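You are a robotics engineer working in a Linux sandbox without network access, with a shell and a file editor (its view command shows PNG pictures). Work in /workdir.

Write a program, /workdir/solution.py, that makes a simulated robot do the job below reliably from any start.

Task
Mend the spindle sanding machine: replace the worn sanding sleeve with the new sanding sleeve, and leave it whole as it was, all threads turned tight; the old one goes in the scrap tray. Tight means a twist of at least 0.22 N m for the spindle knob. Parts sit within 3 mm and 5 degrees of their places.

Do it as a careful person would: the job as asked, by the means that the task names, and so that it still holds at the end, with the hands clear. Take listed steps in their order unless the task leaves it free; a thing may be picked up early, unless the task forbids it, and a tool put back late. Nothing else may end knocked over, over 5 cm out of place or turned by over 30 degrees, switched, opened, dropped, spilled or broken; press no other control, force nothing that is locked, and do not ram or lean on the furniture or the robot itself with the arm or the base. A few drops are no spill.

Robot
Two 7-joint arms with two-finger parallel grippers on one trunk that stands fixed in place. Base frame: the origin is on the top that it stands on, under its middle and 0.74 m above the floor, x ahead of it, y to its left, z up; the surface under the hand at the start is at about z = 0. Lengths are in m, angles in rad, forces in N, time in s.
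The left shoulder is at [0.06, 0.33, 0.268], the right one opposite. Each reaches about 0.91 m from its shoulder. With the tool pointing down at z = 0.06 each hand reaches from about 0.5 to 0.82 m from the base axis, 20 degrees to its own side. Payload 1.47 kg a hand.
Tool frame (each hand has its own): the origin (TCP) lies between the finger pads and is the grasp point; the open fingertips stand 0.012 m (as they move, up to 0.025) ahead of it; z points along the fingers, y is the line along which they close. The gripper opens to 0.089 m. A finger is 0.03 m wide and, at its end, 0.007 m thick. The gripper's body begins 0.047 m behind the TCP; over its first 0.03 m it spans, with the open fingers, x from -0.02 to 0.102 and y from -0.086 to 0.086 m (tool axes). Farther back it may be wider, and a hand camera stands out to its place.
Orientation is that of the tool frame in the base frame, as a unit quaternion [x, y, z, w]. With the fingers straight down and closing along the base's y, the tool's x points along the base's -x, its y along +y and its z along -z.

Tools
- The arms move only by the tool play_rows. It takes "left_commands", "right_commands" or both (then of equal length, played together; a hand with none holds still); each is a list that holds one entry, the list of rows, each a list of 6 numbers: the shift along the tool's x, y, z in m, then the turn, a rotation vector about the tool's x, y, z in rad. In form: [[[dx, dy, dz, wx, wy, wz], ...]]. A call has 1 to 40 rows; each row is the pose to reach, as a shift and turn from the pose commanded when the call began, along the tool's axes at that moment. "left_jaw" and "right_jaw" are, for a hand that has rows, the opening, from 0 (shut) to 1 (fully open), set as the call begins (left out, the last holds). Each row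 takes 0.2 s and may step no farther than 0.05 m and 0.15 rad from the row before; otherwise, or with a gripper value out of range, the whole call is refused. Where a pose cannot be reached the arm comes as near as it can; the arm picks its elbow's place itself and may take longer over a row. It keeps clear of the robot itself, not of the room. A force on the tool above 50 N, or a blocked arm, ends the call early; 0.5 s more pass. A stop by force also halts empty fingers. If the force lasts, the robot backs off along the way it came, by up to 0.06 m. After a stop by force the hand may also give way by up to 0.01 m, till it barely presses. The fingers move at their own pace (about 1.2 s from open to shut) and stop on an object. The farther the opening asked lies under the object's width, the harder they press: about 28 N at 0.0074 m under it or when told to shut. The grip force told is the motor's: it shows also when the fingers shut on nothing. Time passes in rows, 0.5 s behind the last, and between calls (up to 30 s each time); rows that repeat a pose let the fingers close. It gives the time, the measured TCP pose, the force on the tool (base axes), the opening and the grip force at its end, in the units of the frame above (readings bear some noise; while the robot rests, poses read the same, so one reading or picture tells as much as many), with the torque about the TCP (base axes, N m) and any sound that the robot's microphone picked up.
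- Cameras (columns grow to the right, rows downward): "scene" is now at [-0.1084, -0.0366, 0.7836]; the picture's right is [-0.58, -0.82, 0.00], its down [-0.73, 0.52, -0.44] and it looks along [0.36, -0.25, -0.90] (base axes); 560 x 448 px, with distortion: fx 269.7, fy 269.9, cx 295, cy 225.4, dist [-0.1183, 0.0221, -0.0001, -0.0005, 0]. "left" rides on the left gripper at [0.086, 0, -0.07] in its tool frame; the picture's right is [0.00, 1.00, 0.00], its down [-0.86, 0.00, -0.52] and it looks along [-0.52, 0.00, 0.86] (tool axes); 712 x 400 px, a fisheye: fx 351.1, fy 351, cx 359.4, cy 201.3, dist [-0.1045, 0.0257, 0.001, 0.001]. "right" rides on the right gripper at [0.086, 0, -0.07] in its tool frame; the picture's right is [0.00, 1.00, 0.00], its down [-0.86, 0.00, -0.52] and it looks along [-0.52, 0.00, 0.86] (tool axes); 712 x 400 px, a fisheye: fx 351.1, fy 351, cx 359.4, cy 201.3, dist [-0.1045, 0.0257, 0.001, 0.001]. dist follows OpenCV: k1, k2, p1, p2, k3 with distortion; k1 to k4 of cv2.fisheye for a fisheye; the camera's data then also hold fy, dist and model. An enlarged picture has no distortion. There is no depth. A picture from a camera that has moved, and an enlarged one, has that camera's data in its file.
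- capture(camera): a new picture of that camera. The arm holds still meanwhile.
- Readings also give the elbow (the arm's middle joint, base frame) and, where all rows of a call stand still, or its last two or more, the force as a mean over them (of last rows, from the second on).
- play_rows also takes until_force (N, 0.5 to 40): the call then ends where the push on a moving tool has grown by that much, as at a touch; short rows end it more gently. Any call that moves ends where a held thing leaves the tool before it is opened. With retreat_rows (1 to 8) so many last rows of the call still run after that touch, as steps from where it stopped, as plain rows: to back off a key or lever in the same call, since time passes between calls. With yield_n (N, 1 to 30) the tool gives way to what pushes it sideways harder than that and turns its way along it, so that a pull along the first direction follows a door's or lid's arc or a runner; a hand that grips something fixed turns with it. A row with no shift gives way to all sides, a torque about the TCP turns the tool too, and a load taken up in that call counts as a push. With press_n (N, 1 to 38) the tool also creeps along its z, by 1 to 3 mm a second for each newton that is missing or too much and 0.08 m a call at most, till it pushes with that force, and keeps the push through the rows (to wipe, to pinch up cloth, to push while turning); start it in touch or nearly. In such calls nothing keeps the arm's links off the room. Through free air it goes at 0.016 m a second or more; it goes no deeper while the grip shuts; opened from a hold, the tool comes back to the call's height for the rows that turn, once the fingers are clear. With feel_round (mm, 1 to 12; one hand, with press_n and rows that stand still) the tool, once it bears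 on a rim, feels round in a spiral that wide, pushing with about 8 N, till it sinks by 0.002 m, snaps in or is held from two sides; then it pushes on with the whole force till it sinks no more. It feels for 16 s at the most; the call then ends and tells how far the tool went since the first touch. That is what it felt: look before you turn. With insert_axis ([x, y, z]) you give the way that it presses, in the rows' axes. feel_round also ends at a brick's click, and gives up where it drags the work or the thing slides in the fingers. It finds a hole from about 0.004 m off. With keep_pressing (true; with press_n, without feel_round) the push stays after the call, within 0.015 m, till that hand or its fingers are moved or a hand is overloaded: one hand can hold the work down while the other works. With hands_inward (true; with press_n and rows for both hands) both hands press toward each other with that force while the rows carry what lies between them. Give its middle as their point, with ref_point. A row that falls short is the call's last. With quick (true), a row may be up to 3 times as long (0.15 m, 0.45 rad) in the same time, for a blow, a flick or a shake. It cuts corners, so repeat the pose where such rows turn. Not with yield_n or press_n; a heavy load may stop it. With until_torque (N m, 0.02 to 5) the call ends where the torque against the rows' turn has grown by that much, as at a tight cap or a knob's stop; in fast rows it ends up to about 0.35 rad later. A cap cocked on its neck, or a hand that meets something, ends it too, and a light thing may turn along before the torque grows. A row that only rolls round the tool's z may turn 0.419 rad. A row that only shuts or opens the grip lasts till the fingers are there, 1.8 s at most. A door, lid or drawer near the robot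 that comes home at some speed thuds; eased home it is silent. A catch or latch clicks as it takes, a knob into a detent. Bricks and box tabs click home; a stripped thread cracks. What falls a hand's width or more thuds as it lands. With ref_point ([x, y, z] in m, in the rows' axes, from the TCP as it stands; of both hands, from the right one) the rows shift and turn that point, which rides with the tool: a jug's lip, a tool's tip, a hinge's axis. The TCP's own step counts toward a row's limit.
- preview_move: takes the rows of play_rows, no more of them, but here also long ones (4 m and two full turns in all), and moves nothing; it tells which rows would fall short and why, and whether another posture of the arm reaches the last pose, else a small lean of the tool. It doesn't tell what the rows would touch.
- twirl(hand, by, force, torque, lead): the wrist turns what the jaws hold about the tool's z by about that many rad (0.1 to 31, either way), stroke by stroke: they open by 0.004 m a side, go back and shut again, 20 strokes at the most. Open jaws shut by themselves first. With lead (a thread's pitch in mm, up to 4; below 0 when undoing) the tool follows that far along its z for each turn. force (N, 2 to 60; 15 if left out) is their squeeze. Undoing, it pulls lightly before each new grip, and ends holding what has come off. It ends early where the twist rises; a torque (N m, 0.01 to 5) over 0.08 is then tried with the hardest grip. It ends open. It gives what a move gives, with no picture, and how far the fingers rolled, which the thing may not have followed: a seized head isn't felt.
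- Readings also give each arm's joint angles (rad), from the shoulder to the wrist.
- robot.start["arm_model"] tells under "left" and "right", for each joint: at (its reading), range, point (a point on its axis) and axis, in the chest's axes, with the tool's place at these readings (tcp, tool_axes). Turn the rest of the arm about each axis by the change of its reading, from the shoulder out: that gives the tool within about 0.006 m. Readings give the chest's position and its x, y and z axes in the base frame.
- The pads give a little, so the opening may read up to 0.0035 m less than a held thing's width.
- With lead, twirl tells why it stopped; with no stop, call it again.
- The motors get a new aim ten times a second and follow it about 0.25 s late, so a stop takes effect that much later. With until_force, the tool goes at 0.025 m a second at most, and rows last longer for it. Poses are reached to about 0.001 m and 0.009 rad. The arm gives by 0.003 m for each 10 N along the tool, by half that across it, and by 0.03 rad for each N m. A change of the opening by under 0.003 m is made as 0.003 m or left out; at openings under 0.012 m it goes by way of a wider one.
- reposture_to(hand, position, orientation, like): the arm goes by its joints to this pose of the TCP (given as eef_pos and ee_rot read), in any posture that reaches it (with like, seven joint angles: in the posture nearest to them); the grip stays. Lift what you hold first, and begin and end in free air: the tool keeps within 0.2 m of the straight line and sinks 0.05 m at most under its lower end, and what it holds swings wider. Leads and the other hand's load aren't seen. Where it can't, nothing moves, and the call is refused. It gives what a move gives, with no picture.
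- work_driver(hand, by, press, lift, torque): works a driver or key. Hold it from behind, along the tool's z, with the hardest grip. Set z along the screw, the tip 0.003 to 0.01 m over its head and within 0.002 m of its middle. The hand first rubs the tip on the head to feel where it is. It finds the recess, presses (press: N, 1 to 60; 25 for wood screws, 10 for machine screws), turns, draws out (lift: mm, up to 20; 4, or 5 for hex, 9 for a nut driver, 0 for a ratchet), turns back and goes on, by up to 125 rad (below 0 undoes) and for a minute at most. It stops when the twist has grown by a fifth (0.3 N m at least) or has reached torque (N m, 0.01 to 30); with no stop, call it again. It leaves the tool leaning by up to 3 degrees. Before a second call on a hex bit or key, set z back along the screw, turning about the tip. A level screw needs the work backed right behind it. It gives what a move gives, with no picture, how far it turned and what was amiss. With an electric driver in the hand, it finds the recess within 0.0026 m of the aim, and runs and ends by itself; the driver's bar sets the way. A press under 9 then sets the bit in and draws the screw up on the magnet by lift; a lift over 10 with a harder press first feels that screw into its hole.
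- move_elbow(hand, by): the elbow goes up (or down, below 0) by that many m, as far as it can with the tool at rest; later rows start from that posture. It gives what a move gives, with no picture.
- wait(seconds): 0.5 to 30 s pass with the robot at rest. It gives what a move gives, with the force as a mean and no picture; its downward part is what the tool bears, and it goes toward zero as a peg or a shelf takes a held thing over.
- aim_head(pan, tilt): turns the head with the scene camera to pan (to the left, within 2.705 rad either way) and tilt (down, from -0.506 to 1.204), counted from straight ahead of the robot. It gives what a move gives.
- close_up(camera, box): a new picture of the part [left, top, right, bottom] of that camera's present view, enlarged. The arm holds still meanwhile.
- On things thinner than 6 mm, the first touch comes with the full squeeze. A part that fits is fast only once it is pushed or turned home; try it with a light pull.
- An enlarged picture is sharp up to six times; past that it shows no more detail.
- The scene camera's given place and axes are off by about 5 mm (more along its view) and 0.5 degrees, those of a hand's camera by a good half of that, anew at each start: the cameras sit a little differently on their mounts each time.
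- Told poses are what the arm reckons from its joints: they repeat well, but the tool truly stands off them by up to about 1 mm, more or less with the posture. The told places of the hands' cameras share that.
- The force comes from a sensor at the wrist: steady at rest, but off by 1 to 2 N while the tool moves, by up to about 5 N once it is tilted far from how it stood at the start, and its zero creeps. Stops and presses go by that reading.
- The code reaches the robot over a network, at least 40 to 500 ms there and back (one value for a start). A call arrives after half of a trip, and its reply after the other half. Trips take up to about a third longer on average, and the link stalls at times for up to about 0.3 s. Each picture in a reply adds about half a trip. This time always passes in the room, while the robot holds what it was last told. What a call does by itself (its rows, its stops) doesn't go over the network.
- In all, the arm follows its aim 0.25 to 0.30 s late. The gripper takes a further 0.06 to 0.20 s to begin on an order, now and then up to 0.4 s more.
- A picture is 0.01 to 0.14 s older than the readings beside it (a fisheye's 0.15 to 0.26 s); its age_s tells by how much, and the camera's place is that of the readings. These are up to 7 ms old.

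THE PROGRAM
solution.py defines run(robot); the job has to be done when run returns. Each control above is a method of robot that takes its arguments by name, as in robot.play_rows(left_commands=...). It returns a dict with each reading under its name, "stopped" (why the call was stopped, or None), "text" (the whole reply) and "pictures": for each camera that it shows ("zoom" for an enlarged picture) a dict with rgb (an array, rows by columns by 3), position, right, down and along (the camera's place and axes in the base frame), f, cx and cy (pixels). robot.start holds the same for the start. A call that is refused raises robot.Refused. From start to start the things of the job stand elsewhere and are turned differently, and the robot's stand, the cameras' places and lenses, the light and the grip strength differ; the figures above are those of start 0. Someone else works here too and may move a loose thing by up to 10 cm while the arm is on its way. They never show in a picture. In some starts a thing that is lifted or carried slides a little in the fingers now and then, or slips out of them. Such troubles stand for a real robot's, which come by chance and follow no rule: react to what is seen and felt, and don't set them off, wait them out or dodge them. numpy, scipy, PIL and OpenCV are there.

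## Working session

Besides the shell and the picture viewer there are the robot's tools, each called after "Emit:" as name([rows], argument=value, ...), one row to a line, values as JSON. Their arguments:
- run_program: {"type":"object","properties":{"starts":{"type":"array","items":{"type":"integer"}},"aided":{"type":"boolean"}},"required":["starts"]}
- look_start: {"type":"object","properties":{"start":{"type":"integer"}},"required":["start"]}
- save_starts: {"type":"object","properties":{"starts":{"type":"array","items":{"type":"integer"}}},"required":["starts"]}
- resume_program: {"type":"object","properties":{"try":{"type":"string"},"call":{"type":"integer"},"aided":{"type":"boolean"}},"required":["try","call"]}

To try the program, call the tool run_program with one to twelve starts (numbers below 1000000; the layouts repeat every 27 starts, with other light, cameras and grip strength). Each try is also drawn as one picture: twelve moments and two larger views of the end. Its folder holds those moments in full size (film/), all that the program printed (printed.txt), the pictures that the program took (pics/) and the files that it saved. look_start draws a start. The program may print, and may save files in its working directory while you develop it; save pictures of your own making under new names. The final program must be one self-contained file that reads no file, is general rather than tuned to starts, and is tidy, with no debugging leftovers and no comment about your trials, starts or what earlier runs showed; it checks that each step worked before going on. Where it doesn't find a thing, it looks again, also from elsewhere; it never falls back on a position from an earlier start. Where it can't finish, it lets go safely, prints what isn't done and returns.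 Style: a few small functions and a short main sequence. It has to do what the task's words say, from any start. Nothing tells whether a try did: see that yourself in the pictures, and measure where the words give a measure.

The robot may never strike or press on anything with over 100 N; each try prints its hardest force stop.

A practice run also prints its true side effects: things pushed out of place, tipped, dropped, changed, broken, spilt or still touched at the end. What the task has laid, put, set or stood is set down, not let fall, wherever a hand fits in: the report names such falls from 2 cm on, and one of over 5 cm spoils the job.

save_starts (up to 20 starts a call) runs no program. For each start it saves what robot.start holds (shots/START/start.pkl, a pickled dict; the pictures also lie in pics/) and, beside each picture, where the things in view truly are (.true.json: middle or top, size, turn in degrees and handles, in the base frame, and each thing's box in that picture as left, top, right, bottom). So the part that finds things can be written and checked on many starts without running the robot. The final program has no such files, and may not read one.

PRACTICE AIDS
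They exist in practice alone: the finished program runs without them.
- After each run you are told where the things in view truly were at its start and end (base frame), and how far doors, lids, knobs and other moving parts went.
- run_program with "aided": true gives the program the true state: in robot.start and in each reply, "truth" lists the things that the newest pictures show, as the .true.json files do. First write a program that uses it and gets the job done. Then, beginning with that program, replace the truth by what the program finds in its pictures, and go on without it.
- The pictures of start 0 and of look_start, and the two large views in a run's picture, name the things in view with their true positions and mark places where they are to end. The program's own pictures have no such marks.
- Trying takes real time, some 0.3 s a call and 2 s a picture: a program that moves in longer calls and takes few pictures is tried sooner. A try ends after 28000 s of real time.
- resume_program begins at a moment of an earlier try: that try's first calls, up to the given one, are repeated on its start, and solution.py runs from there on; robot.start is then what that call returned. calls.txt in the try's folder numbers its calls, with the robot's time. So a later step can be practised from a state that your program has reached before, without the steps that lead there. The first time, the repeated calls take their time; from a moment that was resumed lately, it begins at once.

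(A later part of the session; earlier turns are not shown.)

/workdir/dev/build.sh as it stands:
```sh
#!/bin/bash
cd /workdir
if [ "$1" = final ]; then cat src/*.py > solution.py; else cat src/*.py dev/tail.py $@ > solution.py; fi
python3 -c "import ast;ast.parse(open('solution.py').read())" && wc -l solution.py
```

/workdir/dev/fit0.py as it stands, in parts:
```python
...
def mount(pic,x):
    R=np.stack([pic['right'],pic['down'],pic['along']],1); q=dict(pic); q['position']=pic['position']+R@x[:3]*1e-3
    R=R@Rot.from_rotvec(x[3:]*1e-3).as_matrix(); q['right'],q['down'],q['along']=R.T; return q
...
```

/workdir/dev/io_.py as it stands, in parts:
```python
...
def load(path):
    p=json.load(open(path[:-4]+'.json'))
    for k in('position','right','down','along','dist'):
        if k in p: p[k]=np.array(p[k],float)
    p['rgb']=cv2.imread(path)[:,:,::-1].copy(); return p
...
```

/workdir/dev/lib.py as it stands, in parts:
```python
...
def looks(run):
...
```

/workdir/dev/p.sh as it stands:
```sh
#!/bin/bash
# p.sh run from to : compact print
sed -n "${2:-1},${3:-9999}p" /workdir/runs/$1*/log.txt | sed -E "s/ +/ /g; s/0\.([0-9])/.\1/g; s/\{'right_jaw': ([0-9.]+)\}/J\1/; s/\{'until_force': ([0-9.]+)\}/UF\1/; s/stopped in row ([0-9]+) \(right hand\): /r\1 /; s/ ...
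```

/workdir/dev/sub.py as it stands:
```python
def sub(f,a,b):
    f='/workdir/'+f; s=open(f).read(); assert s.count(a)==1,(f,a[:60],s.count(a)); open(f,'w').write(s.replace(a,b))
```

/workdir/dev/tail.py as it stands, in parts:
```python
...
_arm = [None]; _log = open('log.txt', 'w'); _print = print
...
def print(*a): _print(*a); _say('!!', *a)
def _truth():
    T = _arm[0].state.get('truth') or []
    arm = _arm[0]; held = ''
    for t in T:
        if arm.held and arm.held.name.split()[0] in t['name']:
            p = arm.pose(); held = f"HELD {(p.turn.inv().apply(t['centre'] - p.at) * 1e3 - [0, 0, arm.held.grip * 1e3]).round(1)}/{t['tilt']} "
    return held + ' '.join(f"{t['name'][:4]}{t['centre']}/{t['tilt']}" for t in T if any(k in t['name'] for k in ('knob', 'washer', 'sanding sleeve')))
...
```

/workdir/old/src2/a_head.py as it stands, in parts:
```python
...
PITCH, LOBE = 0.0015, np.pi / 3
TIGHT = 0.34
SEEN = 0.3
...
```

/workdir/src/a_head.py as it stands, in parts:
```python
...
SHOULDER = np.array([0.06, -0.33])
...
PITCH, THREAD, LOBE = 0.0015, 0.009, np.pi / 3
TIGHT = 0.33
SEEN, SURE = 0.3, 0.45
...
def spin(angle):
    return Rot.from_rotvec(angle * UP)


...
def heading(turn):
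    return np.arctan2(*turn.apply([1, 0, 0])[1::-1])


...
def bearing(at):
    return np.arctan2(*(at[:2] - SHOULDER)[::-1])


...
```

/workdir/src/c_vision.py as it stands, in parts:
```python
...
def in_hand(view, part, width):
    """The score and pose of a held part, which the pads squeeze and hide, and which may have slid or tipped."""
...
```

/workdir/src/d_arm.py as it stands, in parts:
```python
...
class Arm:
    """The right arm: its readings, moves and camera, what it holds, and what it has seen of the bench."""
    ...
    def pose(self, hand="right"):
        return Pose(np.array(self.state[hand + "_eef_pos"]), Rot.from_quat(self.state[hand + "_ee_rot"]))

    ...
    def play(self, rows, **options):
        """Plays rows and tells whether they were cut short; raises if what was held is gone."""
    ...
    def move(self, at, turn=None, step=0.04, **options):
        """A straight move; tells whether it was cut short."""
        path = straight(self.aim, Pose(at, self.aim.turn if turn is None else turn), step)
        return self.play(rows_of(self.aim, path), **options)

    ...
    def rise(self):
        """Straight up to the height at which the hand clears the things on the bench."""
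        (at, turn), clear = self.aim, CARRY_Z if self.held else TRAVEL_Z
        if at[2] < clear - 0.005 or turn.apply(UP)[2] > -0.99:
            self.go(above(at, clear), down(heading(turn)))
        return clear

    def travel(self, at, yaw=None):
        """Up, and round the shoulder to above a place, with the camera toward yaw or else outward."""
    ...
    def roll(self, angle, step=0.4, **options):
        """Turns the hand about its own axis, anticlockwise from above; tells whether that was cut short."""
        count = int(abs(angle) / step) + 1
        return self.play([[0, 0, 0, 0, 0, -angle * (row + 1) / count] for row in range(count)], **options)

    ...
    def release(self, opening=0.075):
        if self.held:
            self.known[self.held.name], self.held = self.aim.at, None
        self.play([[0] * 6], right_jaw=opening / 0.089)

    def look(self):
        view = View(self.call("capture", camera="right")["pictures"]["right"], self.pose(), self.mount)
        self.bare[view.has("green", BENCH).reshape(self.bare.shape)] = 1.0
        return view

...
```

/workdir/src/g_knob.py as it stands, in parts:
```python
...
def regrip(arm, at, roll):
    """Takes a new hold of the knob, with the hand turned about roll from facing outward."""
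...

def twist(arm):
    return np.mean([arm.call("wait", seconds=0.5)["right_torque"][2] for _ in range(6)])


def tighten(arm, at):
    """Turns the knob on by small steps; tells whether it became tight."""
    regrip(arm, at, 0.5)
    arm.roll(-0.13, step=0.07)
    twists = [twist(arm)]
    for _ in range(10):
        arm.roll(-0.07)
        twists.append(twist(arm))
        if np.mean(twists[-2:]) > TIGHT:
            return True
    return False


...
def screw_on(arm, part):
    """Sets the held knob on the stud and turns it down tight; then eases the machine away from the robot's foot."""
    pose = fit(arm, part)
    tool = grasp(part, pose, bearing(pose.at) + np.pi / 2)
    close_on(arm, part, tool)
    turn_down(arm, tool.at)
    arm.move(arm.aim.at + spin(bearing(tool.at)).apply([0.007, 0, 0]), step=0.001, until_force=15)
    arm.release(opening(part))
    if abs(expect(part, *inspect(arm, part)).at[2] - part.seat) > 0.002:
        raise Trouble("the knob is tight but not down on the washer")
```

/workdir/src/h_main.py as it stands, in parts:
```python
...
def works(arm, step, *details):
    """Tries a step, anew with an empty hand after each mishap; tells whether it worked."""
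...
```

```bash
cd /workdir; W=150 dev/p.sh 037 | grep -E '^ \*|^==|STOP|->|!!' | grep -v 'machine' | cut -c1-140 | awk 'NR>5' | head -120; W=160 dev/p.sh 037 | tail -42 | head -22
```

```text
 * measure knob .54 [ .241 -.1967 .166 ] tilt=0 hd=-.01 (.1s)
 * search new sleeve n=1110 [.8 .2 .1 .0375] (.2s)
 * examine new sleeve .79 [.1981 .0989 .0375] tilt=0 hd=-.11 (1.1s)
== fetch knob t=42.2
 * on_spindle knob .79 [ .2402 -.1951 .1662] tilt=0 hd=-.00 (.0s)
== unscrew t=6.7
 -> threaded True
 -> threaded True
 -> threaded True
 -> threaded True
 -> threaded False
== park knob t=194.6
 #102 play23 UF4 t=217.2 p=[.2708 .0095 .0303] yaw=-.184 z=[-.004 .002] F=[.1, .1, .2] T=.01 w=.0364 STOP r15 force
 * examine knob .77 [.2696 .0094 .013 ] tilt=0 hd=.86 (3.9s)
== fetch washer t=225.0
 * on_spindle washer .65 [ .2398 -.1951 .149 ] tilt=0 hd=.00 (.0s)
== park washer t=246.8
 #123 play21 UF4 t=269.3 p=[.0908 .1299 .0261] yaw=2.700 z=[-.004 .001] F=[.6, .2, .4] T=.02 w=.0475 STOP r14 force
 * examine washer .90 [.0906 .1302 .0045] tilt=0 hd=-.00 (1.2s)
== fetch worn sleeve t=277.7
 * on_spindle worn sleeve .56 [ .2394 -.1954 .1049] tilt=0 hd=.00 (.0s)
== scrap worn sleeve t=301.0
 * search tray n=2661 [ .7573 .225 -.525 .015 ] (.1s)
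 * examine tray .71 [ .2252 -.5234 .015 ] tilt=0 hd=.03 (.1s)
 * measure tray .59 [ .2251 -.5229 .015 ] tilt=0 hd=.03 (.1s)
 #149 play40 UF4 t=325.9 p=[ .2246 -.5224 .0788] yaw=1.233 z=[-.002 -.001] F=[.1, -.3, .9] T=.02 w=.0424 STOP r13 force
 * examine worn sleeve .54 [ .2234 -.5201 .0375] tilt=0 hd=.08 (1.6s)
 * examine tray .64 [ .2253 -.5269 .015 ] tilt=0 hd=.02 (.1s)
== fetch new sleeve t=341.7
== pick_up new sleeve t=341.7
 * examine new sleeve .69 [.1978 .0988 .0375] tilt=0 hd=.12 (1.4s)
 * examine new sleeve .87 [.1981 .0984 .0375] tilt=0 hd=-.15 (1.7s)
== fit new sleeve t=373.4
 * in_hand new sleeve .80 [ .2417 -.1946 .2327] tilt=0 hd=.64 rel=[ 1.6 -.3 -.2] tip=[ .3 -0. ] (.0s)
 #176 play40 UF10 t=393.4 p=[ .2392 -.1963 .1445] yaw=.641 z=[-.001 .002] F=[-.4, -.1, .5] T=.02 w=.0415 STOP r38 force
 * on_spindle new sleeve .57 [ .2393 -.196 .1049] tilt=0 hd=.00 (.0s)
== fetch washer t=401.0
== pick_up washer t=401.0
 * examine washer .90 [.0902 .1299 .0045] tilt=0 hd=-.00 (1.1s)
 * examine washer .89 [.0907 .1297 .0045] tilt=0 hd=.00 (.9s)
== fit washer t=432.3
 * in_hand washer .71 [ .2401 -.1955 .198 ] tilt=1 hd=.65 rel=[.1 0. .3] tip=[-.3 -0. ] (.0s)
 #201 play20 UF4 t=448.1 p=[ .2404 -.1953 .1701] yaw=.649 z=[.001 .004] F=[.2, -.2, .0] T=.01 w=.048 STOP r18 force
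 * on_spindle washer .72 [ .24 -.1951 .1484] tilt=0 hd=.00 (.0s)
== fetch knob t=455.8
== pick_up knob t=455.8
 * examine knob .76 [.2708 .0096 .025 ] tilt=180 hd=-2.28 (3.2s)
 * examine knob .73 [.2703 .009 .013 ] tilt=0 hd=.86 (3.5s)
== screw_on knob t=49.2
== fit knob t=49.2
 * in_hand knob .83 [ .2402 -.1951 .2079] tilt=0 hd=.65 rel=[ .7 -0. -.6] tip=[ .3 -0. ] (.0s)
 #226 play10 UF4 t=502.8 p=[ .2395 -.1957 .1919] yaw=.645 z=[-.001 -.003] F=[.7, -.3, .2] T=.02 w=.0364 STOP r7 force
 * on_spindle knob .80 [ .24 -.1955 .175 ] tilt=0 hd=.65 (.0s)
 -> threaded True
 #298 play11 {'until_torque': .15} t=661.3 p=[ .2399 -.1955 .1832] yaw=2.471 z=[-.002 .001] F=[-1.1, -1.2, .2] T=-.38 w=.0364 STOP r3 the to
== tighten t=661.3
 -> twist .08166666666666667
 -> twist .11666666666666665
 -> twist .2433333333333333
 -> twist .6233333333333333
 #331 play8 UF15 t=71.5 p=[ .2411 -.1942 .1826] yaw=1.107 z=[-.003 -.007] F=[1.0, -.5, -.3] T=-.24 w=.0367 STOP r5 force
 * on_spindle knob .81 [ .2407 -.1945 .1659] tilt=0 hd=.07 (.0s)
== check_tray t=718.7
 * examine worn sleeve .62 [ .2232 -.5203 .0375] tilt=0 hd=.07 (1.5s)
 * examine tray .69 [ .2254 -.5278 .015 ] tilt=0 hd=.03 (.2s)
!! The new sleeve is fitted, the knob is tight and the worn sleeve is in the tray.
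 #312 wait0 {'seconds': .5} t=682.6 p=[ .2399 -.1952 .183 ] yaw=1.251 z=[-.002 -.001] F=[.8, .9, -.5] T=.03 w=.0364 
 #313 wait0 {'seconds': .5} t=684.1 p=[ .2399 -.1952 .183 ] yaw=1.250 z=[ .001 -.002] F=[2.1, 1.1, -.3] T=.19 w=.0364 
 #314 wait0 {'seconds': .5} t=685.6 p=[ .2399 -.1952 .183 ] yaw=1.250 z=[-.002 -.001] F=[1.6, -.4, -.4] T=.13 w=.0364 
 #315 wait0 {'seconds': .5} t=687.0 p=[ .2399 -.1952 .183 ] yaw=1.250 z=[-.002 -.001] F=[-.3, -2.1, .4] T=-.05 w=.0364 
 #316 wait0 {'seconds': .5} t=688.5 p=[ .2399 -.1952 .183 ] yaw=1.247 z=[-.002 -.001] F=[.6, .5, -.4] T=.37 w=.0364 
 -> twist .11666666666666665
 #317 play1 t=689.8 p=[ .2399 -.1952 .183 ] yaw=1.204 z=[-.001 -.003] F=[1.1, -1.1, -.2] T=.81 w=.0367 
 #318 wait0 {'seconds': .5} t=691.2 p=[ .24 -.1952 .1829] yaw=1.188 z=[-.001 -.003] F=[.4, -.2, .2] T=.81 w=.0367 
 #319 wait0 {'seconds': .5} t=692.7 p=[ .24 -.1952 .1829] yaw=1.187 z=[ .001 -.004] F=[1.7, -2.3, -.3] T=.38 w=.0367 
 #320 wait0 {'seconds': .5} t=694.1 p=[ .24 -.1953 .1829] yaw=1.184 z=[ .001 -.004] F=[1.7, -.6, -.4] T=-.1 w=.0367 
 #321 wait0 {'seconds': .5} t=695.6 p=[ .2399 -.1953 .1829] yaw=1.184 z=[ .001 -.004] F=[1.6, -1.5, -.3] T=.02 w=.0367 
 #322 wait0 {'seconds': .5} t=697.0 p=[ .2399 -.1953 .1829] yaw=1.184 z=[ .001 -.004] F=[1.7, -1.0, -.3] T=-.09 w=.0367 
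 #323 wait0 {'seconds': .5} t=698.5 p=[ .2399 -.1953 .1829] yaw=1.184 z=[ .001 -.004] F=[1.1, -2.7, -.2] T=.44 w=.0367 
 -> twist .2433333333333333
 #324 play1 t=699.7 p=[ .2398 -.1952 .1828] yaw=1.132 z=[-.001 -.003] F=[1.0, -1.7, -.3] T=1.12 w=.0367 
 #325 wait0 {'seconds': .5} t=701.2 p=[ .2398 -.1953 .1828] yaw=1.119 z=[-.002 -.004] F=[-.3, -.1, -.2] T=.59 w=.0367 
 #326 wait0 {'seconds': .5} t=702.7 p=[ .2398 -.1952 .1828] yaw=1.117 z=[-.002 -.004] F=[-.4, -.3, -.3] T=.92 w=.0367 
 #327 wait0 {'seconds': .5} t=704.1 p=[ .2398 -.1952 .1828] yaw=1.117 z=[ 0. -.004] F=[-.4, .0, -.2] T=.85 w=.0367 
 #328 wait0 {'seconds': .5} t=705.6 p=[ .2398 -.1952 .1828] yaw=1.115 z=[ 0. -.004] F=[.6, -.9, -.5] T=.09 w=.0367 
 #329 wait0 {'seconds': .5} t=707.1 p=[ .2398 -.1952 .1828] yaw=1.115 z=[ 0. -.004] F=[.5, -2.0, -.4] T=.61 w=.0367 
 #330 wait0 {'seconds': .5} t=708.5 p=[ .2398 -.1953 .1827] yaw=1.116 z=[-.002 -.004] F=[-1.0, .6, -.3] T=.68 w=.0367 
 -> twist .6233333333333333
```

View /workdir/runs/037_start1/film.png

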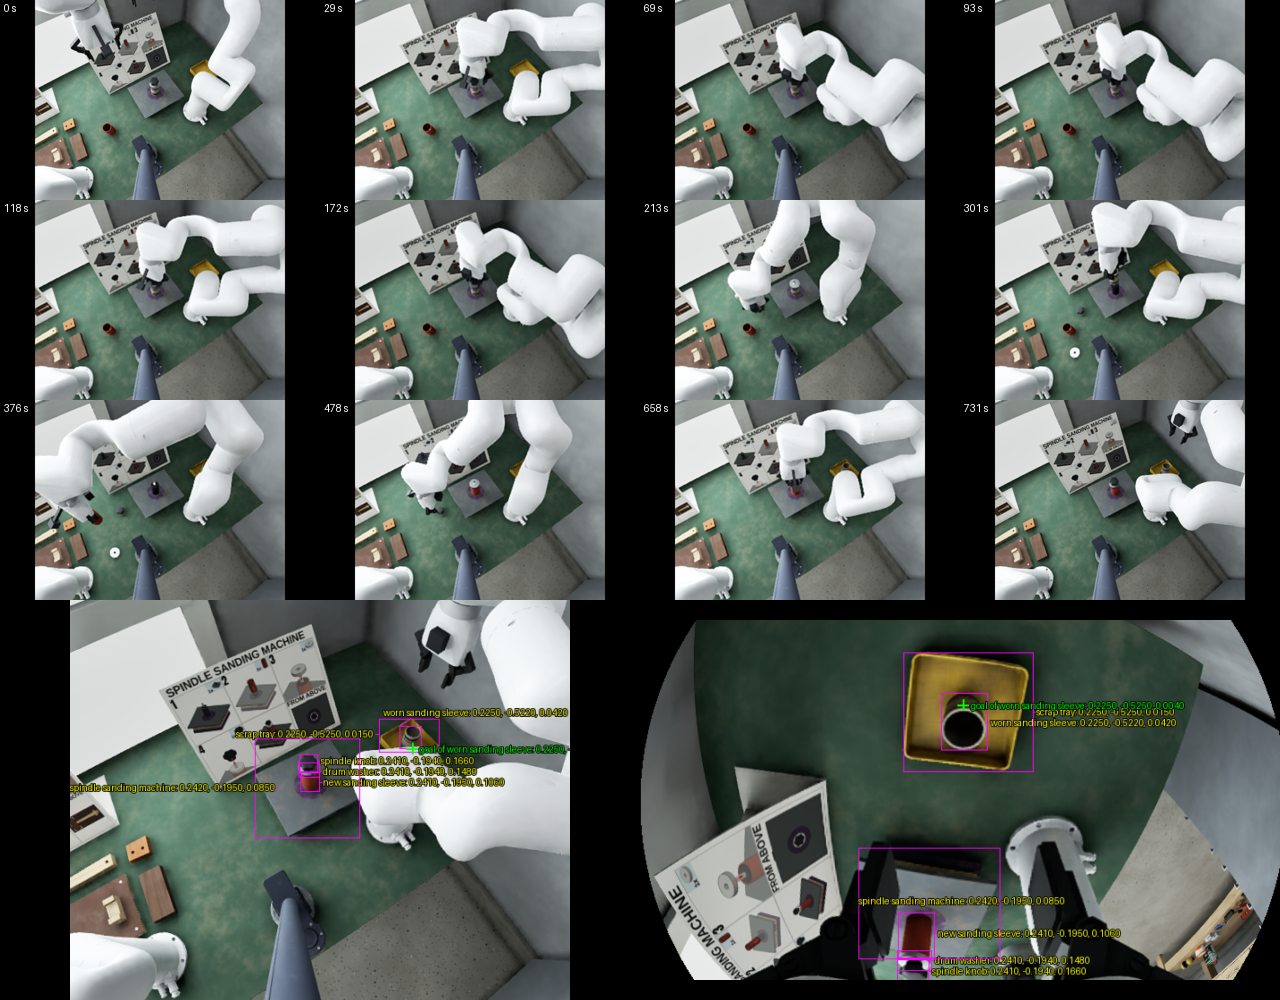

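```bash
cd /workdir; grep -ln twirl runs/*/solution.py | head; grep -h -i "twirl" runs/*/printed.txt | cut -c1-330 | head -14; for s in 1 2 4; do grep -A60 "== tighten" runs/024_start$s/printed.txt | grep -E -- "->" | tr '\n' ' ' | cut -c1-300; echo; done; grep -n "keep_pressing\|press_n" dev/e*.py dev/x*.py | cut -c1-200
```

```text
runs/005_start1/solution.py
runs/006_start1/solution.py
runs/014_start1/solution.py
twirl t=85.7 p=[0.2401, -0.1951, 0.1865] yaw=-1.729 z=[ 0.001 -0.004] F=[0.2, -0.2, -0.3] T=[0.05, 0.04, 0.01] w=0.0544 g=0.1 q=[1.75, -1.4, -0.82, 2.78, -0.81, 1.66, -3.07] stop=None ['fingers rolled: -16.057', 'strokes: 6']
twirl t=151.5 p=[0.2396, -0.1967, 0.1896] yaw=-1.714 z=[ 0.01  -0.012] F=[0.3, -0.2, -0.4] T=[0.04, 0.04, 0.01] w=0.0544 g=0.0 q=[1.77, -1.42, -0.81, 2.77, -0.82, 1.68, -3.06] stop=None ['fingers rolled: -12.566', 'strokes: 5']
twirl t=577.1 p=[0.2376, -0.1956, 0.1837] yaw=1.845 z=[-0.002  0.004] F=[0.4, -0.4, -0.3] T=[0.07, 0.09, -0.01] w=0.0544 g=0.0 stop=the twist at the wrist rose to the torque asked for ['fingers rolled: 0.175', 'strokes: 2', 'stopped: the twist at the wrist rose to the torque asked for']
twirl t=590.5 p=[0.2376, -0.1955, 0.1826] yaw=1.813 z=[-0.003  0.002] F=[0.3, -0.7, -0.5] T=[0.13, 0.08, 0.0] w=0.0544 g=0.1 stop=the twist at the wrist rose to the torque asked for ['fingers rolled: 0.0', 'strokes: 2', 'stopped: the twist at the wrist rose to the torque asked for']
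   -> -0.015000000000000005    -> 0.06    -> 0.13833333333333334    -> 0.2533333333333333    -> 0.26999999999999996    -> 0.5433333333333333 

   -> 0.2133333333333333    -> 0.26666666666666666    -> 0.48500000000000004 

   -> 0.09000000000000001    -> 0.26000000000000006    -> 0.26333333333333336    -> 0.34    -> 0.42500000000000004 

dev/e6.py:20:    r=b.call('play_rows',right_commands=[rows],press_n=4,until_torque=0.15); b.say(h,r,'turn'); tr(b)
```

```bash
cd /workdir; cat > dev/resume.py <<'EOF'


def resumed(robot):
    """An Arm with the logged state RUN at or before call CALL."""
    arm = Arm(robot); _arm[0] = arm; arm.call('wait', seconds=0.5); arm.aim = arm.pose()
    arm.mount[:] = STATE['mount']; arm.known = {k: np.array(v) for k, v in STATE['known'].items()}
    import base64, zlib
    arm.bare[:] = np.unpackbits(np.frombuffer(zlib.decompress(base64.b64decode(BARE)), np.uint8))[:arm.bare.size].reshape(arm.bare.shape)
    return arm
def T(k): return ([t for t in _arm[0].state['truth'] if k in t['name']] or [None])[0]
EOF
cat > dev/rb.py <<'EOF'
# rb.py RUN CALL experiment.py [python text]: builds an experiment that resumes there
import sys,glob,json,numpy as np,base64,zlib,os
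run,call=sys.argv[1],int(sys.argv[2]); d=glob.glob(f'/workdir/runs/{run}*')[0]
S=[json.loads(l[9:]) for l in open(d+'/log.txt') if l.startswith('   STATE')]; s=[x for x in S if x['n']<=call][-1]
b=base64.b64encode(zlib.compress(np.packbits(np.load(f"{d}/bare{s['n']}.npy")).tobytes())).decode()
open('/workdir/dev/_state.py','w').write(f"STATE={s!r}\nBARE={b!r}\n"+' '.join(sys.argv[4:])+'\n')
os.system(f'/workdir/dev/build.sh dev/resume.py dev/_state.py {sys.argv[3]}'); print([x['n'] for x in S])
EOF
cat > dev/x5.py <<'EOF'
def run(robot):
    arm = resumed(robot); at = arm.pose().at
    def tw(n=24):
        v = [arm.call('wait', seconds=0.5)['right_torque'][2] for _ in range(n)]; arm.look()
        print(f"yaw {heading(arm.pose().turn):.3f} T {np.mean(v):.3f} sd {np.std(v):.2f} w {arm.width} knob {T('knob')['turn']} mach {T('machine')['turn']}")
    regrip(arm, at, 0.5); tw()
    for _ in range(5): arm.roll(-0.025); tw()
    regrip(arm, at, 0.5); tw()
    for _ in range(8): arm.roll(0.04); tw()
EOF
python3 dev/rb.py 037 332 dev/x5.py; python3 -c "
import json;print(json.load(open('/workdir/runs/037_start1/looks.json'))[3]['truth'][0])"
```

```text
954 solution.py
[21, 108, 129, 157, 182, 207]
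{'name': 'new sanding sleeve', 'centre': [0.198, 0.099, 0.038], 'size': [0.044, 0.044, 0.075], 'yaw': 176.0, 'tilt': 0, 'foot_top_z': [0.0, 0.075]}
```

```bash
cd /workdir; sed -i "s/\['turn'\]/['yaw']/g" dev/x5.py; python3 dev/rb.py 037 332 dev/x5.py; sed -n 330,334p runs/037_start1/calls.txt
```

```text
954 solution.py
[21, 108, 129, 157, 182, 207]
330 708.5 s wait
331 710.5 s play_rows
332 712.1 s play_rows
333 714.0 s play_rows
334 716.1 s play_rows
```

Emit:
resume_program(try="037_start1", call=332, aided=true)

```text
start 1: the program ran to its end; ended at 1283 s after 397 calls; force stops 0; side effects: spindle knob is still touched; picture: runs/038_start1/film.png
truly, at the start (base frame, m): new sanding sleeve middle [0.198, 0.099, 0.038], turned 176.0 degrees; drum washer middle [0.24, -0.195, 0.149], turned -90.0 degrees; spindle knob middle [0.24, -0.195, 0.166], turned -90.0 degrees; worn sanding sleeve middle [0.24, -0.195, 0.106], turned -90.0 degrees; sleeve tray top [0.225, -0.525, 0.004], turned -88.0 degrees; sander leaflet middle [0.498, -0.185, 0.133], turned -89.0 degrees; spindle sanding machine middle [0.241, -0.195, 0.085], turned -90.0 degrees
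truly, at the end (base frame, m): new sanding sleeve middle [0.24, -0.196, 0.106], turned 111.0 degrees; drum washer middle [0.24, -0.195, 0.148], turned -20.0 degrees; spindle knob middle [0.24, -0.196, 0.166], turned 103.0 degrees; worn sanding sleeve middle [0.225, -0.522, 0.042], turned -58.0 degrees; sleeve tray top [0.225, -0.525, 0.004], turned -88.0 degrees; spindle sanding machine middle [0.241, -0.196, 0.085], turned -89.0 degrees; sander leaflet middle [0.498, -0.185, 0.133], turned -89.0 degrees; scrap tray middle [0.225, -0.525, 0.015], turned -88.0 degrees
yaw 1.108 T 0.191 sd 0.13 w 0.0364 knob 94.0 mach -92.0
yaw 1.085 T 0.188 sd 0.26 w 0.0364 knob 93.0 mach -92.0
yaw 1.059 T 0.392 sd 0.31 w 0.0364 knob 91.0 mach -93.0
yaw 1.037 T 0.440 sd 0.36 w 0.0364 knob 90.0 mach -93.0
yaw 1.011 T 0.392 sd 0.37 w 0.0364 knob 89.0 mach -93.0
yaw 0.985 T 0.325 sd 0.37 w 0.0364 knob 87.0 mach -93.0
yaw 0.976 T 0.447 sd 0.26 w 0.0364 knob 87.0 mach -93.0
yaw 1.002 T -0.115 sd 0.13 w 0.0364 knob 87.0 mach -93.0
yaw 1.043 T -0.224 sd 0.14 w 0.0364 knob 90.0 mach -92.0
yaw 1.084 T -0.243 sd 0.19 w 0.0364 knob 92.0 mach -92.0
yaw 1.120 T -0.208 sd 0.19 w 0.0364 knob 94.0 mach -91.0
yaw 1.160 T -0.204 sd 0.21 w 0.0364 knob 96.0 mach -91.0
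yaw 1.203 T -0.207 sd 0.22 w 0.0364 knob 99.0 mach -90.0
yaw 1.244 T -0.150 sd 0.18 w 0.0364 knob 101.0 mach -89.0
yaw 1.281 T -0.071 sd 0.18 w 0.0364 knob 103.0 mach -89.0
```

```bash
cd /workdir; cat > dev/x5.py <<'EOF'
def run(robot):
    arm = resumed(robot); at = arm.pose().at
    def tw(n=16):
        v = [arm.call('wait', seconds=0.5) for _ in range(n)]; snd = [l for r in v for l in r['text'].split('\n') if 'sound' in l or 'heard' in l]; v = [r['right_torque'][2] for r in v]; arm.look()
        print(f"yaw {heading(arm.pose().turn):.3f} T {np.mean(v):.3f} sd {np.std(v):.2f} w {arm.width} knob {T('knob')['yaw']} mach {T('machine')['yaw']}", snd or '')
    regrip(arm, at, -0.5); tw()
    for _ in range(3): arm.roll(0.03); tw()
    for _ in range(12): arm.roll(-0.06); tw()
EOF
W=120 dev/p.sh 037 | grep -B3 -A2 "== unscrew"; python3 dev/rb.py 037 29 dev/x5.py; grep -i "sound\|crack\|click" runs/037_start1/log.txt | head -3 | cut -c1-250
```

```text
 #26 play15 J.66 t=55.9 p=[ .2403 -.1947 .2202] yaw=-1.049 z=[ .004 -.005] F=[.1, -.2, -.2] T=.0 w=.0588 
 #27 play9 UF8 t=58.7 p=[ .2405 -.1949 .1826] yaw=-1.047 z=[ .002 -.004] F=[.1, .0, -.1] T=.01 w=.0588 
 #28 play1 J.0 t=6.7 p=[ .2404 -.1951 .1828] yaw=-1.047 z=[ .002 -.004] F=[-.7, -.5, .2] T=.01 w=.0364 
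== unscrew t=6.7
 #29 play8 t=63.3 p=[ .2402 -.1948 .1836] yaw=2.099 z=[.002 .003] F=[-2.6, 2.2, .9] T=.03 w=.0364 
 #30 play1 J.56 t=65.0 p=[ .2403 -.195 .1833] yaw=2.092 z=[.001 .002] F=[.2, .0, -.2] T=.01 w=.0496 
953 solution.py
[21, 108, 129, 157, 182, 207]
```

Emit:
resume_program(try="037_start1", call=28, aided=true)

```text
start 1: the program ran to its end; ended at 476 s after 292 calls; force stops 0; side effects: spindle sander is still touched; spindle knob is still touched; picture: runs/039_start1/film.png
truly, at the start (base frame, m): new sanding sleeve middle [0.198, 0.099, 0.038], turned 176.0 degrees; drum washer middle [0.24, -0.195, 0.149], turned -90.0 degrees; spindle knob middle [0.24, -0.195, 0.166], turned -90.0 degrees; worn sanding sleeve middle [0.24, -0.195, 0.106], turned -90.0 degrees; sleeve tray top [0.225, -0.525, 0.004], turned -88.0 degrees; sander leaflet middle [0.498, -0.185, 0.133], turned -89.0 degrees; spindle sanding machine middle [0.241, -0.195, 0.085], turned -90.0 degrees
truly, at the end (base frame, m): new sanding sleeve middle [0.198, 0.099, 0.038], turned 176.0 degrees; drum washer middle [0.242, -0.196, 0.149], turned -94.0 degrees; spindle knob middle [0.242, -0.196, 0.166], turned -125.0 degrees; worn sanding sleeve middle [0.242, -0.196, 0.106], turned -94.0 degrees; sleeve tray top [0.225, -0.525, 0.004], turned -88.0 degrees; spindle sanding machine middle [0.244, -0.196, 0.085], turned -94.0 degrees; sander leaflet middle [0.498, -0.185, 0.133], turned -89.0 degrees; scrap tray middle [0.225, -0.525, 0.015], turned -88.0 degrees
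yaw -0.002 T 0.012 sd 0.01 w 0.0364 knob -90.0 mach -90.0 
yaw 0.024 T -0.019 sd 0.01 w 0.0364 knob -89.0 mach -90.0 
yaw 0.056 T -0.013 sd 0.01 w 0.0364 knob -87.0 mach -90.0 
yaw 0.082 T -0.009 sd 0.01 w 0.0364 knob -85.0 mach -90.0 
yaw 0.030 T 0.003 sd 0.04 w 0.0364 knob -88.0 mach -90.0 
yaw -0.032 T 0.034 sd 0.06 w 0.0364 knob -92.0 mach -90.0 
yaw -0.094 T 0.061 sd 0.05 w 0.0364 knob -95.0 mach -90.0 
yaw -0.152 T 0.086 sd 0.05 w 0.0364 knob -99.0 mach -90.0 
yaw -0.214 T 0.090 sd 0.09 w 0.0364 knob -102.0 mach -90.0 
yaw -0.269 T 0.139 sd 0.10 w 0.0364 knob -105.0 mach -90.0 
yaw -0.330 T 0.186 sd 0.11 w 0.0364 knob -109.0 mach -90.0 
yaw -0.389 T 0.255 sd 0.10 w 0.0364 knob -112.0 mach -90.0 
yaw -0.448 T 0.217 sd 0.12 w 0.0364 knob -115.0 mach -92.0 
yaw -0.505 T 0.287 sd 0.09 w 0.0364 knob -119.0 mach -92.0 
yaw -0.563 T 0.357 sd 0.09 w 0.0364 knob -122.0 mach -93.0 
yaw -0.620 T 0.492 sd 0.06 w 0.0367 knob -125.0 mach -94.0
```

```bash
cd /workdir; cat > dev/x5.py <<'EOF'
def run(robot):
    arm = resumed(robot); at = arm.pose().at
    def tw():
        r = arm.call('wait', seconds=1); arm.look(); m = T('machine')
        print(f"p {arm.pose().at} F {r['right_mean force']} T {r['right_torque']} knob {T('knob')['yaw']} mach {m['centre']} {m['yaw']} {m['tilt']}")
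    tw(); start = arm.aim.at
    for k in range(1, 5): arm.move(start + spin(bearing(at)).apply([0.002 * k, 0, 0]), step=0.001); tw()
    arm.release(0.059); tw()
EOF
python3 dev/rb.py 037 330 dev/x5.py; for d in runs/031*; do grep -oE "w=0.036[0-9] g=[0-9.]+" $d/printed.txt | head -3 | tail -1 | tr '\n' ' '; done
```

```text
953 solution.py
[21, 108, 129, 157, 182, 207]
```

Emit:
resume_program(try="037_start1", call=330, aided=true)

```text
start 1: the program ran to its end; ended at 735 s after 18 calls; force stops 0; side effects: none; picture: runs/040_start1/film.png
truly, at the start (base frame, m): new sanding sleeve middle [0.198, 0.099, 0.038], turned 176.0 degrees; drum washer middle [0.24, -0.195, 0.149], turned -90.0 degrees; spindle knob middle [0.24, -0.195, 0.166], turned -90.0 degrees; worn sanding sleeve middle [0.24, -0.195, 0.106], turned -90.0 degrees; sleeve tray top [0.225, -0.525, 0.004], turned -88.0 degrees; sander leaflet middle [0.498, -0.185, 0.133], turned -89.0 degrees; spindle sanding machine middle [0.241, -0.195, 0.085], turned -90.0 degrees
truly, at the end (base frame, m): new sanding sleeve middle [0.244, -0.193, 0.106], turned 107.0 degrees; drum washer middle [0.245, -0.192, 0.148], turned -25.0 degrees; spindle knob middle [0.244, -0.193, 0.166], turned 93.0 degrees; worn sanding sleeve middle [0.225, -0.522, 0.042], turned -58.0 degrees; spindle sanding machine middle [0.246, -0.193, 0.085], turned -93.0 degrees; sander leaflet middle [0.498, -0.185, 0.133], turned -89.0 degrees; scrap tray middle [0.225, -0.525, 0.015], turned -88.0 degrees
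p [ 0.2399 -0.1951  0.1827] F [0.06, -0.67, -0.33] T [0.17, 0.16, 0.96] knob 95.0 mach [0.241, -0.195, 0.085] -91.0 0
p [ 0.2403 -0.1948  0.1827] F [-3.47, -0.77, 0.66] T [-0.34, 0.2, 0.36] knob 94.0 mach [0.242, -0.195, 0.085] -92.0 0
p [ 0.2418 -0.1937  0.1826] F [-6.39, -1.95, 1.95] T [0.13, 0.38, -0.08] knob 94.0 mach [0.243, -0.194, 0.085] -93.0 0
p [ 0.2434 -0.1927  0.1827] F [-5.8, -1.94, 0.48] T [0.35, -0.02, 0.12] knob 93.0 mach [0.244, -0.193, 0.085] -93.0 0
p [ 0.2448 -0.1919  0.1826] F [-5.32, -3.48, 0.67] T [0.23, -0.21, 0.14] knob 93.0 mach [0.246, -0.193, 0.085] -93.0 0
p [ 0.2448 -0.1919  0.1826] F [0.61, -0.55, -0.19] T [0.12, 0.14, -0.01] knob 93.0 mach [0.246, -0.193, 0.085] -93.0 0
```

```bash
cd /workdir; for d in runs/024* runs/031*; do grep -ohE "w=0.036[0-9]+ g=[0-9.]+" $d/printed.txt | head -3 | tail -1 | tr '\n' ' '; done; echo; head -5 runs/031_start40/printed.txt | cut -c1-200
python3 - <<'EOF'
import sys; sys.path.insert(0,'/workdir/dev')
from sub import sub
sub('src/g_knob.py',', step=0.001, until_force=15)',', step=0.001)')
sub('src/g_knob.py','''    arm.roll(-0.13, step=0.07)
    twists = [twist(arm)]
    for _ in range(10):
        arm.roll(-0.07)
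        twists.append(twist(arm))
        if np.mean(twists[-2:]) > TIGHT:
            return True
    return False''','''    closed, twists = arm.width, [0.0, 0.0]
    for _ in range(12):
        arm.roll(-0.065)
        twists.append(twist(arm))
        forced_open = arm.width > closed + 0.0008
        if np.mean(twists[-3:]) > (0.24 if forced_open else TIGHT):
            return True
    return False''')
sub('src/g_knob.py','''def twist(arm):
    return np.mean([arm.call("wait", seconds=0.5)["right_torque"][2] for _ in range(6)])''','''def twist(arm):
    """The twist on the gripped knob, as a mean, since single readings chatter."""
    return np.mean([arm.call("wait", seconds=0.5)["right_torque"][2] for _ in range(8)])''')
sub('src/a_head.py','TIGHT = 0.33','TIGHT = 0.34')
EOF
cat > dev/x6.py <<'EOF'
def toss(arm, rng, at=None):
    """Drops the held part somewhere on the way."""
    angle = rng.choice([rng.uniform(0.5, 1.3), rng.uniform(-0.7, 0.3)], p=[0.85, 0.15]); r = rng.uniform(0.25, 0.42) if angle > 0.7 else rng.uniform(0.22, 0.32)
    at = np.r_[SHOULDER + r * np.array([np.cos(angle), np.sin(angle)]), 0.26] if at is None else at
    arm.travel(at); part, arm.held = arm.held, None; arm.known[part.name] = arm.aim.at
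    v = rng.uniform(0.0, 0.03) * rng.choice([-1, 1]); w = rng.uniform(-0.06, 0.06)
    arm.play([[0, v * k, 0, 0, w * k, 0] for k in range(1, 5)], right_jaw=1.0); arm.call('wait', seconds=2)
    arm.rise(); arm.look(); t = T(part.name.split()[0]); print('drop', part.name, at[:2].round(3), t and (t['centre'], t['tilt']))
def run(robot):
    arm = resumed(robot); rng = np.random.default_rng(SEED); part = arm.held = PART
    for _ in range(N):
        toss(arm, rng); t0 = arm.state['t']
        ok = works(arm, fetch, part); print('fetched', ok, round(arm.state['t'] - t0))
        if not ok: return
        arm.rise(); v = arm.look(); s, p = in_hand(v, part, arm.width); print('  in hand', round(s, 2), _truth()[:32])
EOF
W=100 dev/p.sh 037 | grep -B1 -E "== (park|scrap|fit)"; python3 dev/rb.py 037 96 dev/x6.py "SEED=1; N=5; PART=KNOB"
```

```text
w=0.0364 g=27.4 w=0.0364 g=27.7 w=0.0364 g=28.0 w=0.0363 g=26.0 
0 34.1 [1 1 0]/0 [1 0 0]/0 [1 0 0]/0 [1 0 0]/0 [1 0 0]/0 [1 0 0]/0 [0 1 0]/0
1 64.7 [1 0 0]/0 [0 0 0]/0 [1 1 1]/0 [1 0 0]/0 [0 0 0]/1 [1 0 0]/1 [1 1 0]/1
2 94.6 [1 0 0]/0 [1 1 0]/0 [0 0 0]/0 [0 0 0]/0 [ 0 0 -1]/0 [0 0 0]/0 [1 0 0]/0
3 124.6 [0 1 0]/0 [0 1 0]/0 [-1 0 0]/0 [-1 0 0]/0 [-1 0 0]/0 [0 1 0]/0 [-1 1 0]/0
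 #95 play5 UF20 t=194.6 p=[ .2401 -.1957 .2068] yaw=2.131 z=[0. 0.] F=[.1, -.2, -.6] T=.01 w=.0364 
== park knob t=194.6
--
 #116 play8 UF20 t=246.8 p=[ .2396 -.195 .2028] yaw=.645 z=[.002 .001] F=[.1, -.2, -.6] T=.01 w=.047
== park washer t=246.8
--
 #137 play23 UF20 t=301.0 p=[ .2393 -.1955 .2522] yaw=.645 z=[ .001 -.004] F=[.3, -.3, -.1] T=.01 w=
== scrap worn sleeve t=301.0
--
 #169 play1 J.43 t=373.4 p=[.2006 .098 .0766] yaw=1.781 z=[.005 .006] F=[.1, -.4, .1] T=.01 w=.0415 
== fit new sleeve t=373.4
--
 #194 play1 J.0 t=432.3 p=[.0912 .13 .0261] yaw=1.509 z=[-0. -.003] F=[.2, .1, -.2] T=.0 w=.048 
== fit washer t=432.3
--
== screw_on knob t=49.2
== fit knob t=49.2
961 solution.py
[21, 108, 129, 157, 182, 207]
```

Emit:
resume_program(try="037_start1", call=95, aided=true)

```text
start 1: the program ran to its end; ended at 660 s after 168 calls; force stops 0; side effects: spindle sander is still touched; picture: runs/041_start1/film.png
truly, at the start (base frame, m): new sanding sleeve middle [0.198, 0.099, 0.038], turned 176.0 degrees; drum washer middle [0.24, -0.195, 0.149], turned -90.0 degrees; spindle knob middle [0.24, -0.195, 0.166], turned -90.0 degrees; worn sanding sleeve middle [0.24, -0.195, 0.106], turned -90.0 degrees; sleeve tray top [0.225, -0.525, 0.004], turned -88.0 degrees; sander leaflet middle [0.498, -0.185, 0.133], turned -89.0 degrees; spindle sanding machine middle [0.241, -0.195, 0.085], turned -90.0 degrees
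truly, at the end (base frame, m): new sanding sleeve middle [0.197, 0.098, 0.038], turned 176.0 degrees; drum washer middle [0.24, -0.195, 0.149], turned -90.0 degrees; spindle knob middle [0.362, -0.13, 0.013], turned 71.0 degrees; worn sanding sleeve middle [0.24, -0.195, 0.106], turned -90.0 degrees; spindle sanding machine middle [0.241, -0.195, 0.085], turned -90.0 degrees; sander leaflet middle [0.506, -0.189, 0.133], turned -89.0 degrees; mallet core block middle [0.348, 0.282, 0.01], turned -96.0 degrees; scrap tray middle [0.225, -0.525, 0.015], turned -88.0 degrees; smooth mallet cheek middle [0.21, 0.277, 0.01], turned -93.0 degrees
drop knob [ 0.313 -0.005] ([0.248, 0.176, 0.018], 90)
fetched True 216
  in hand 0.82 HELD [ 1.2 -0.1  0.4]/0 new [0.1
drop knob [ 0.316 -0.052] ([0.362, -0.13, 0.013], 180)
Mishap: the hand did not get through to its place.
Mishap: the hand did not get through to its place.
Mishap: the hand did not get through to its place.
Mishap: the hand did not get through to its place.
Mishap: the hand did not get through to its place.
Mishap: the hand did not get through to its place.
fetched False 223
```

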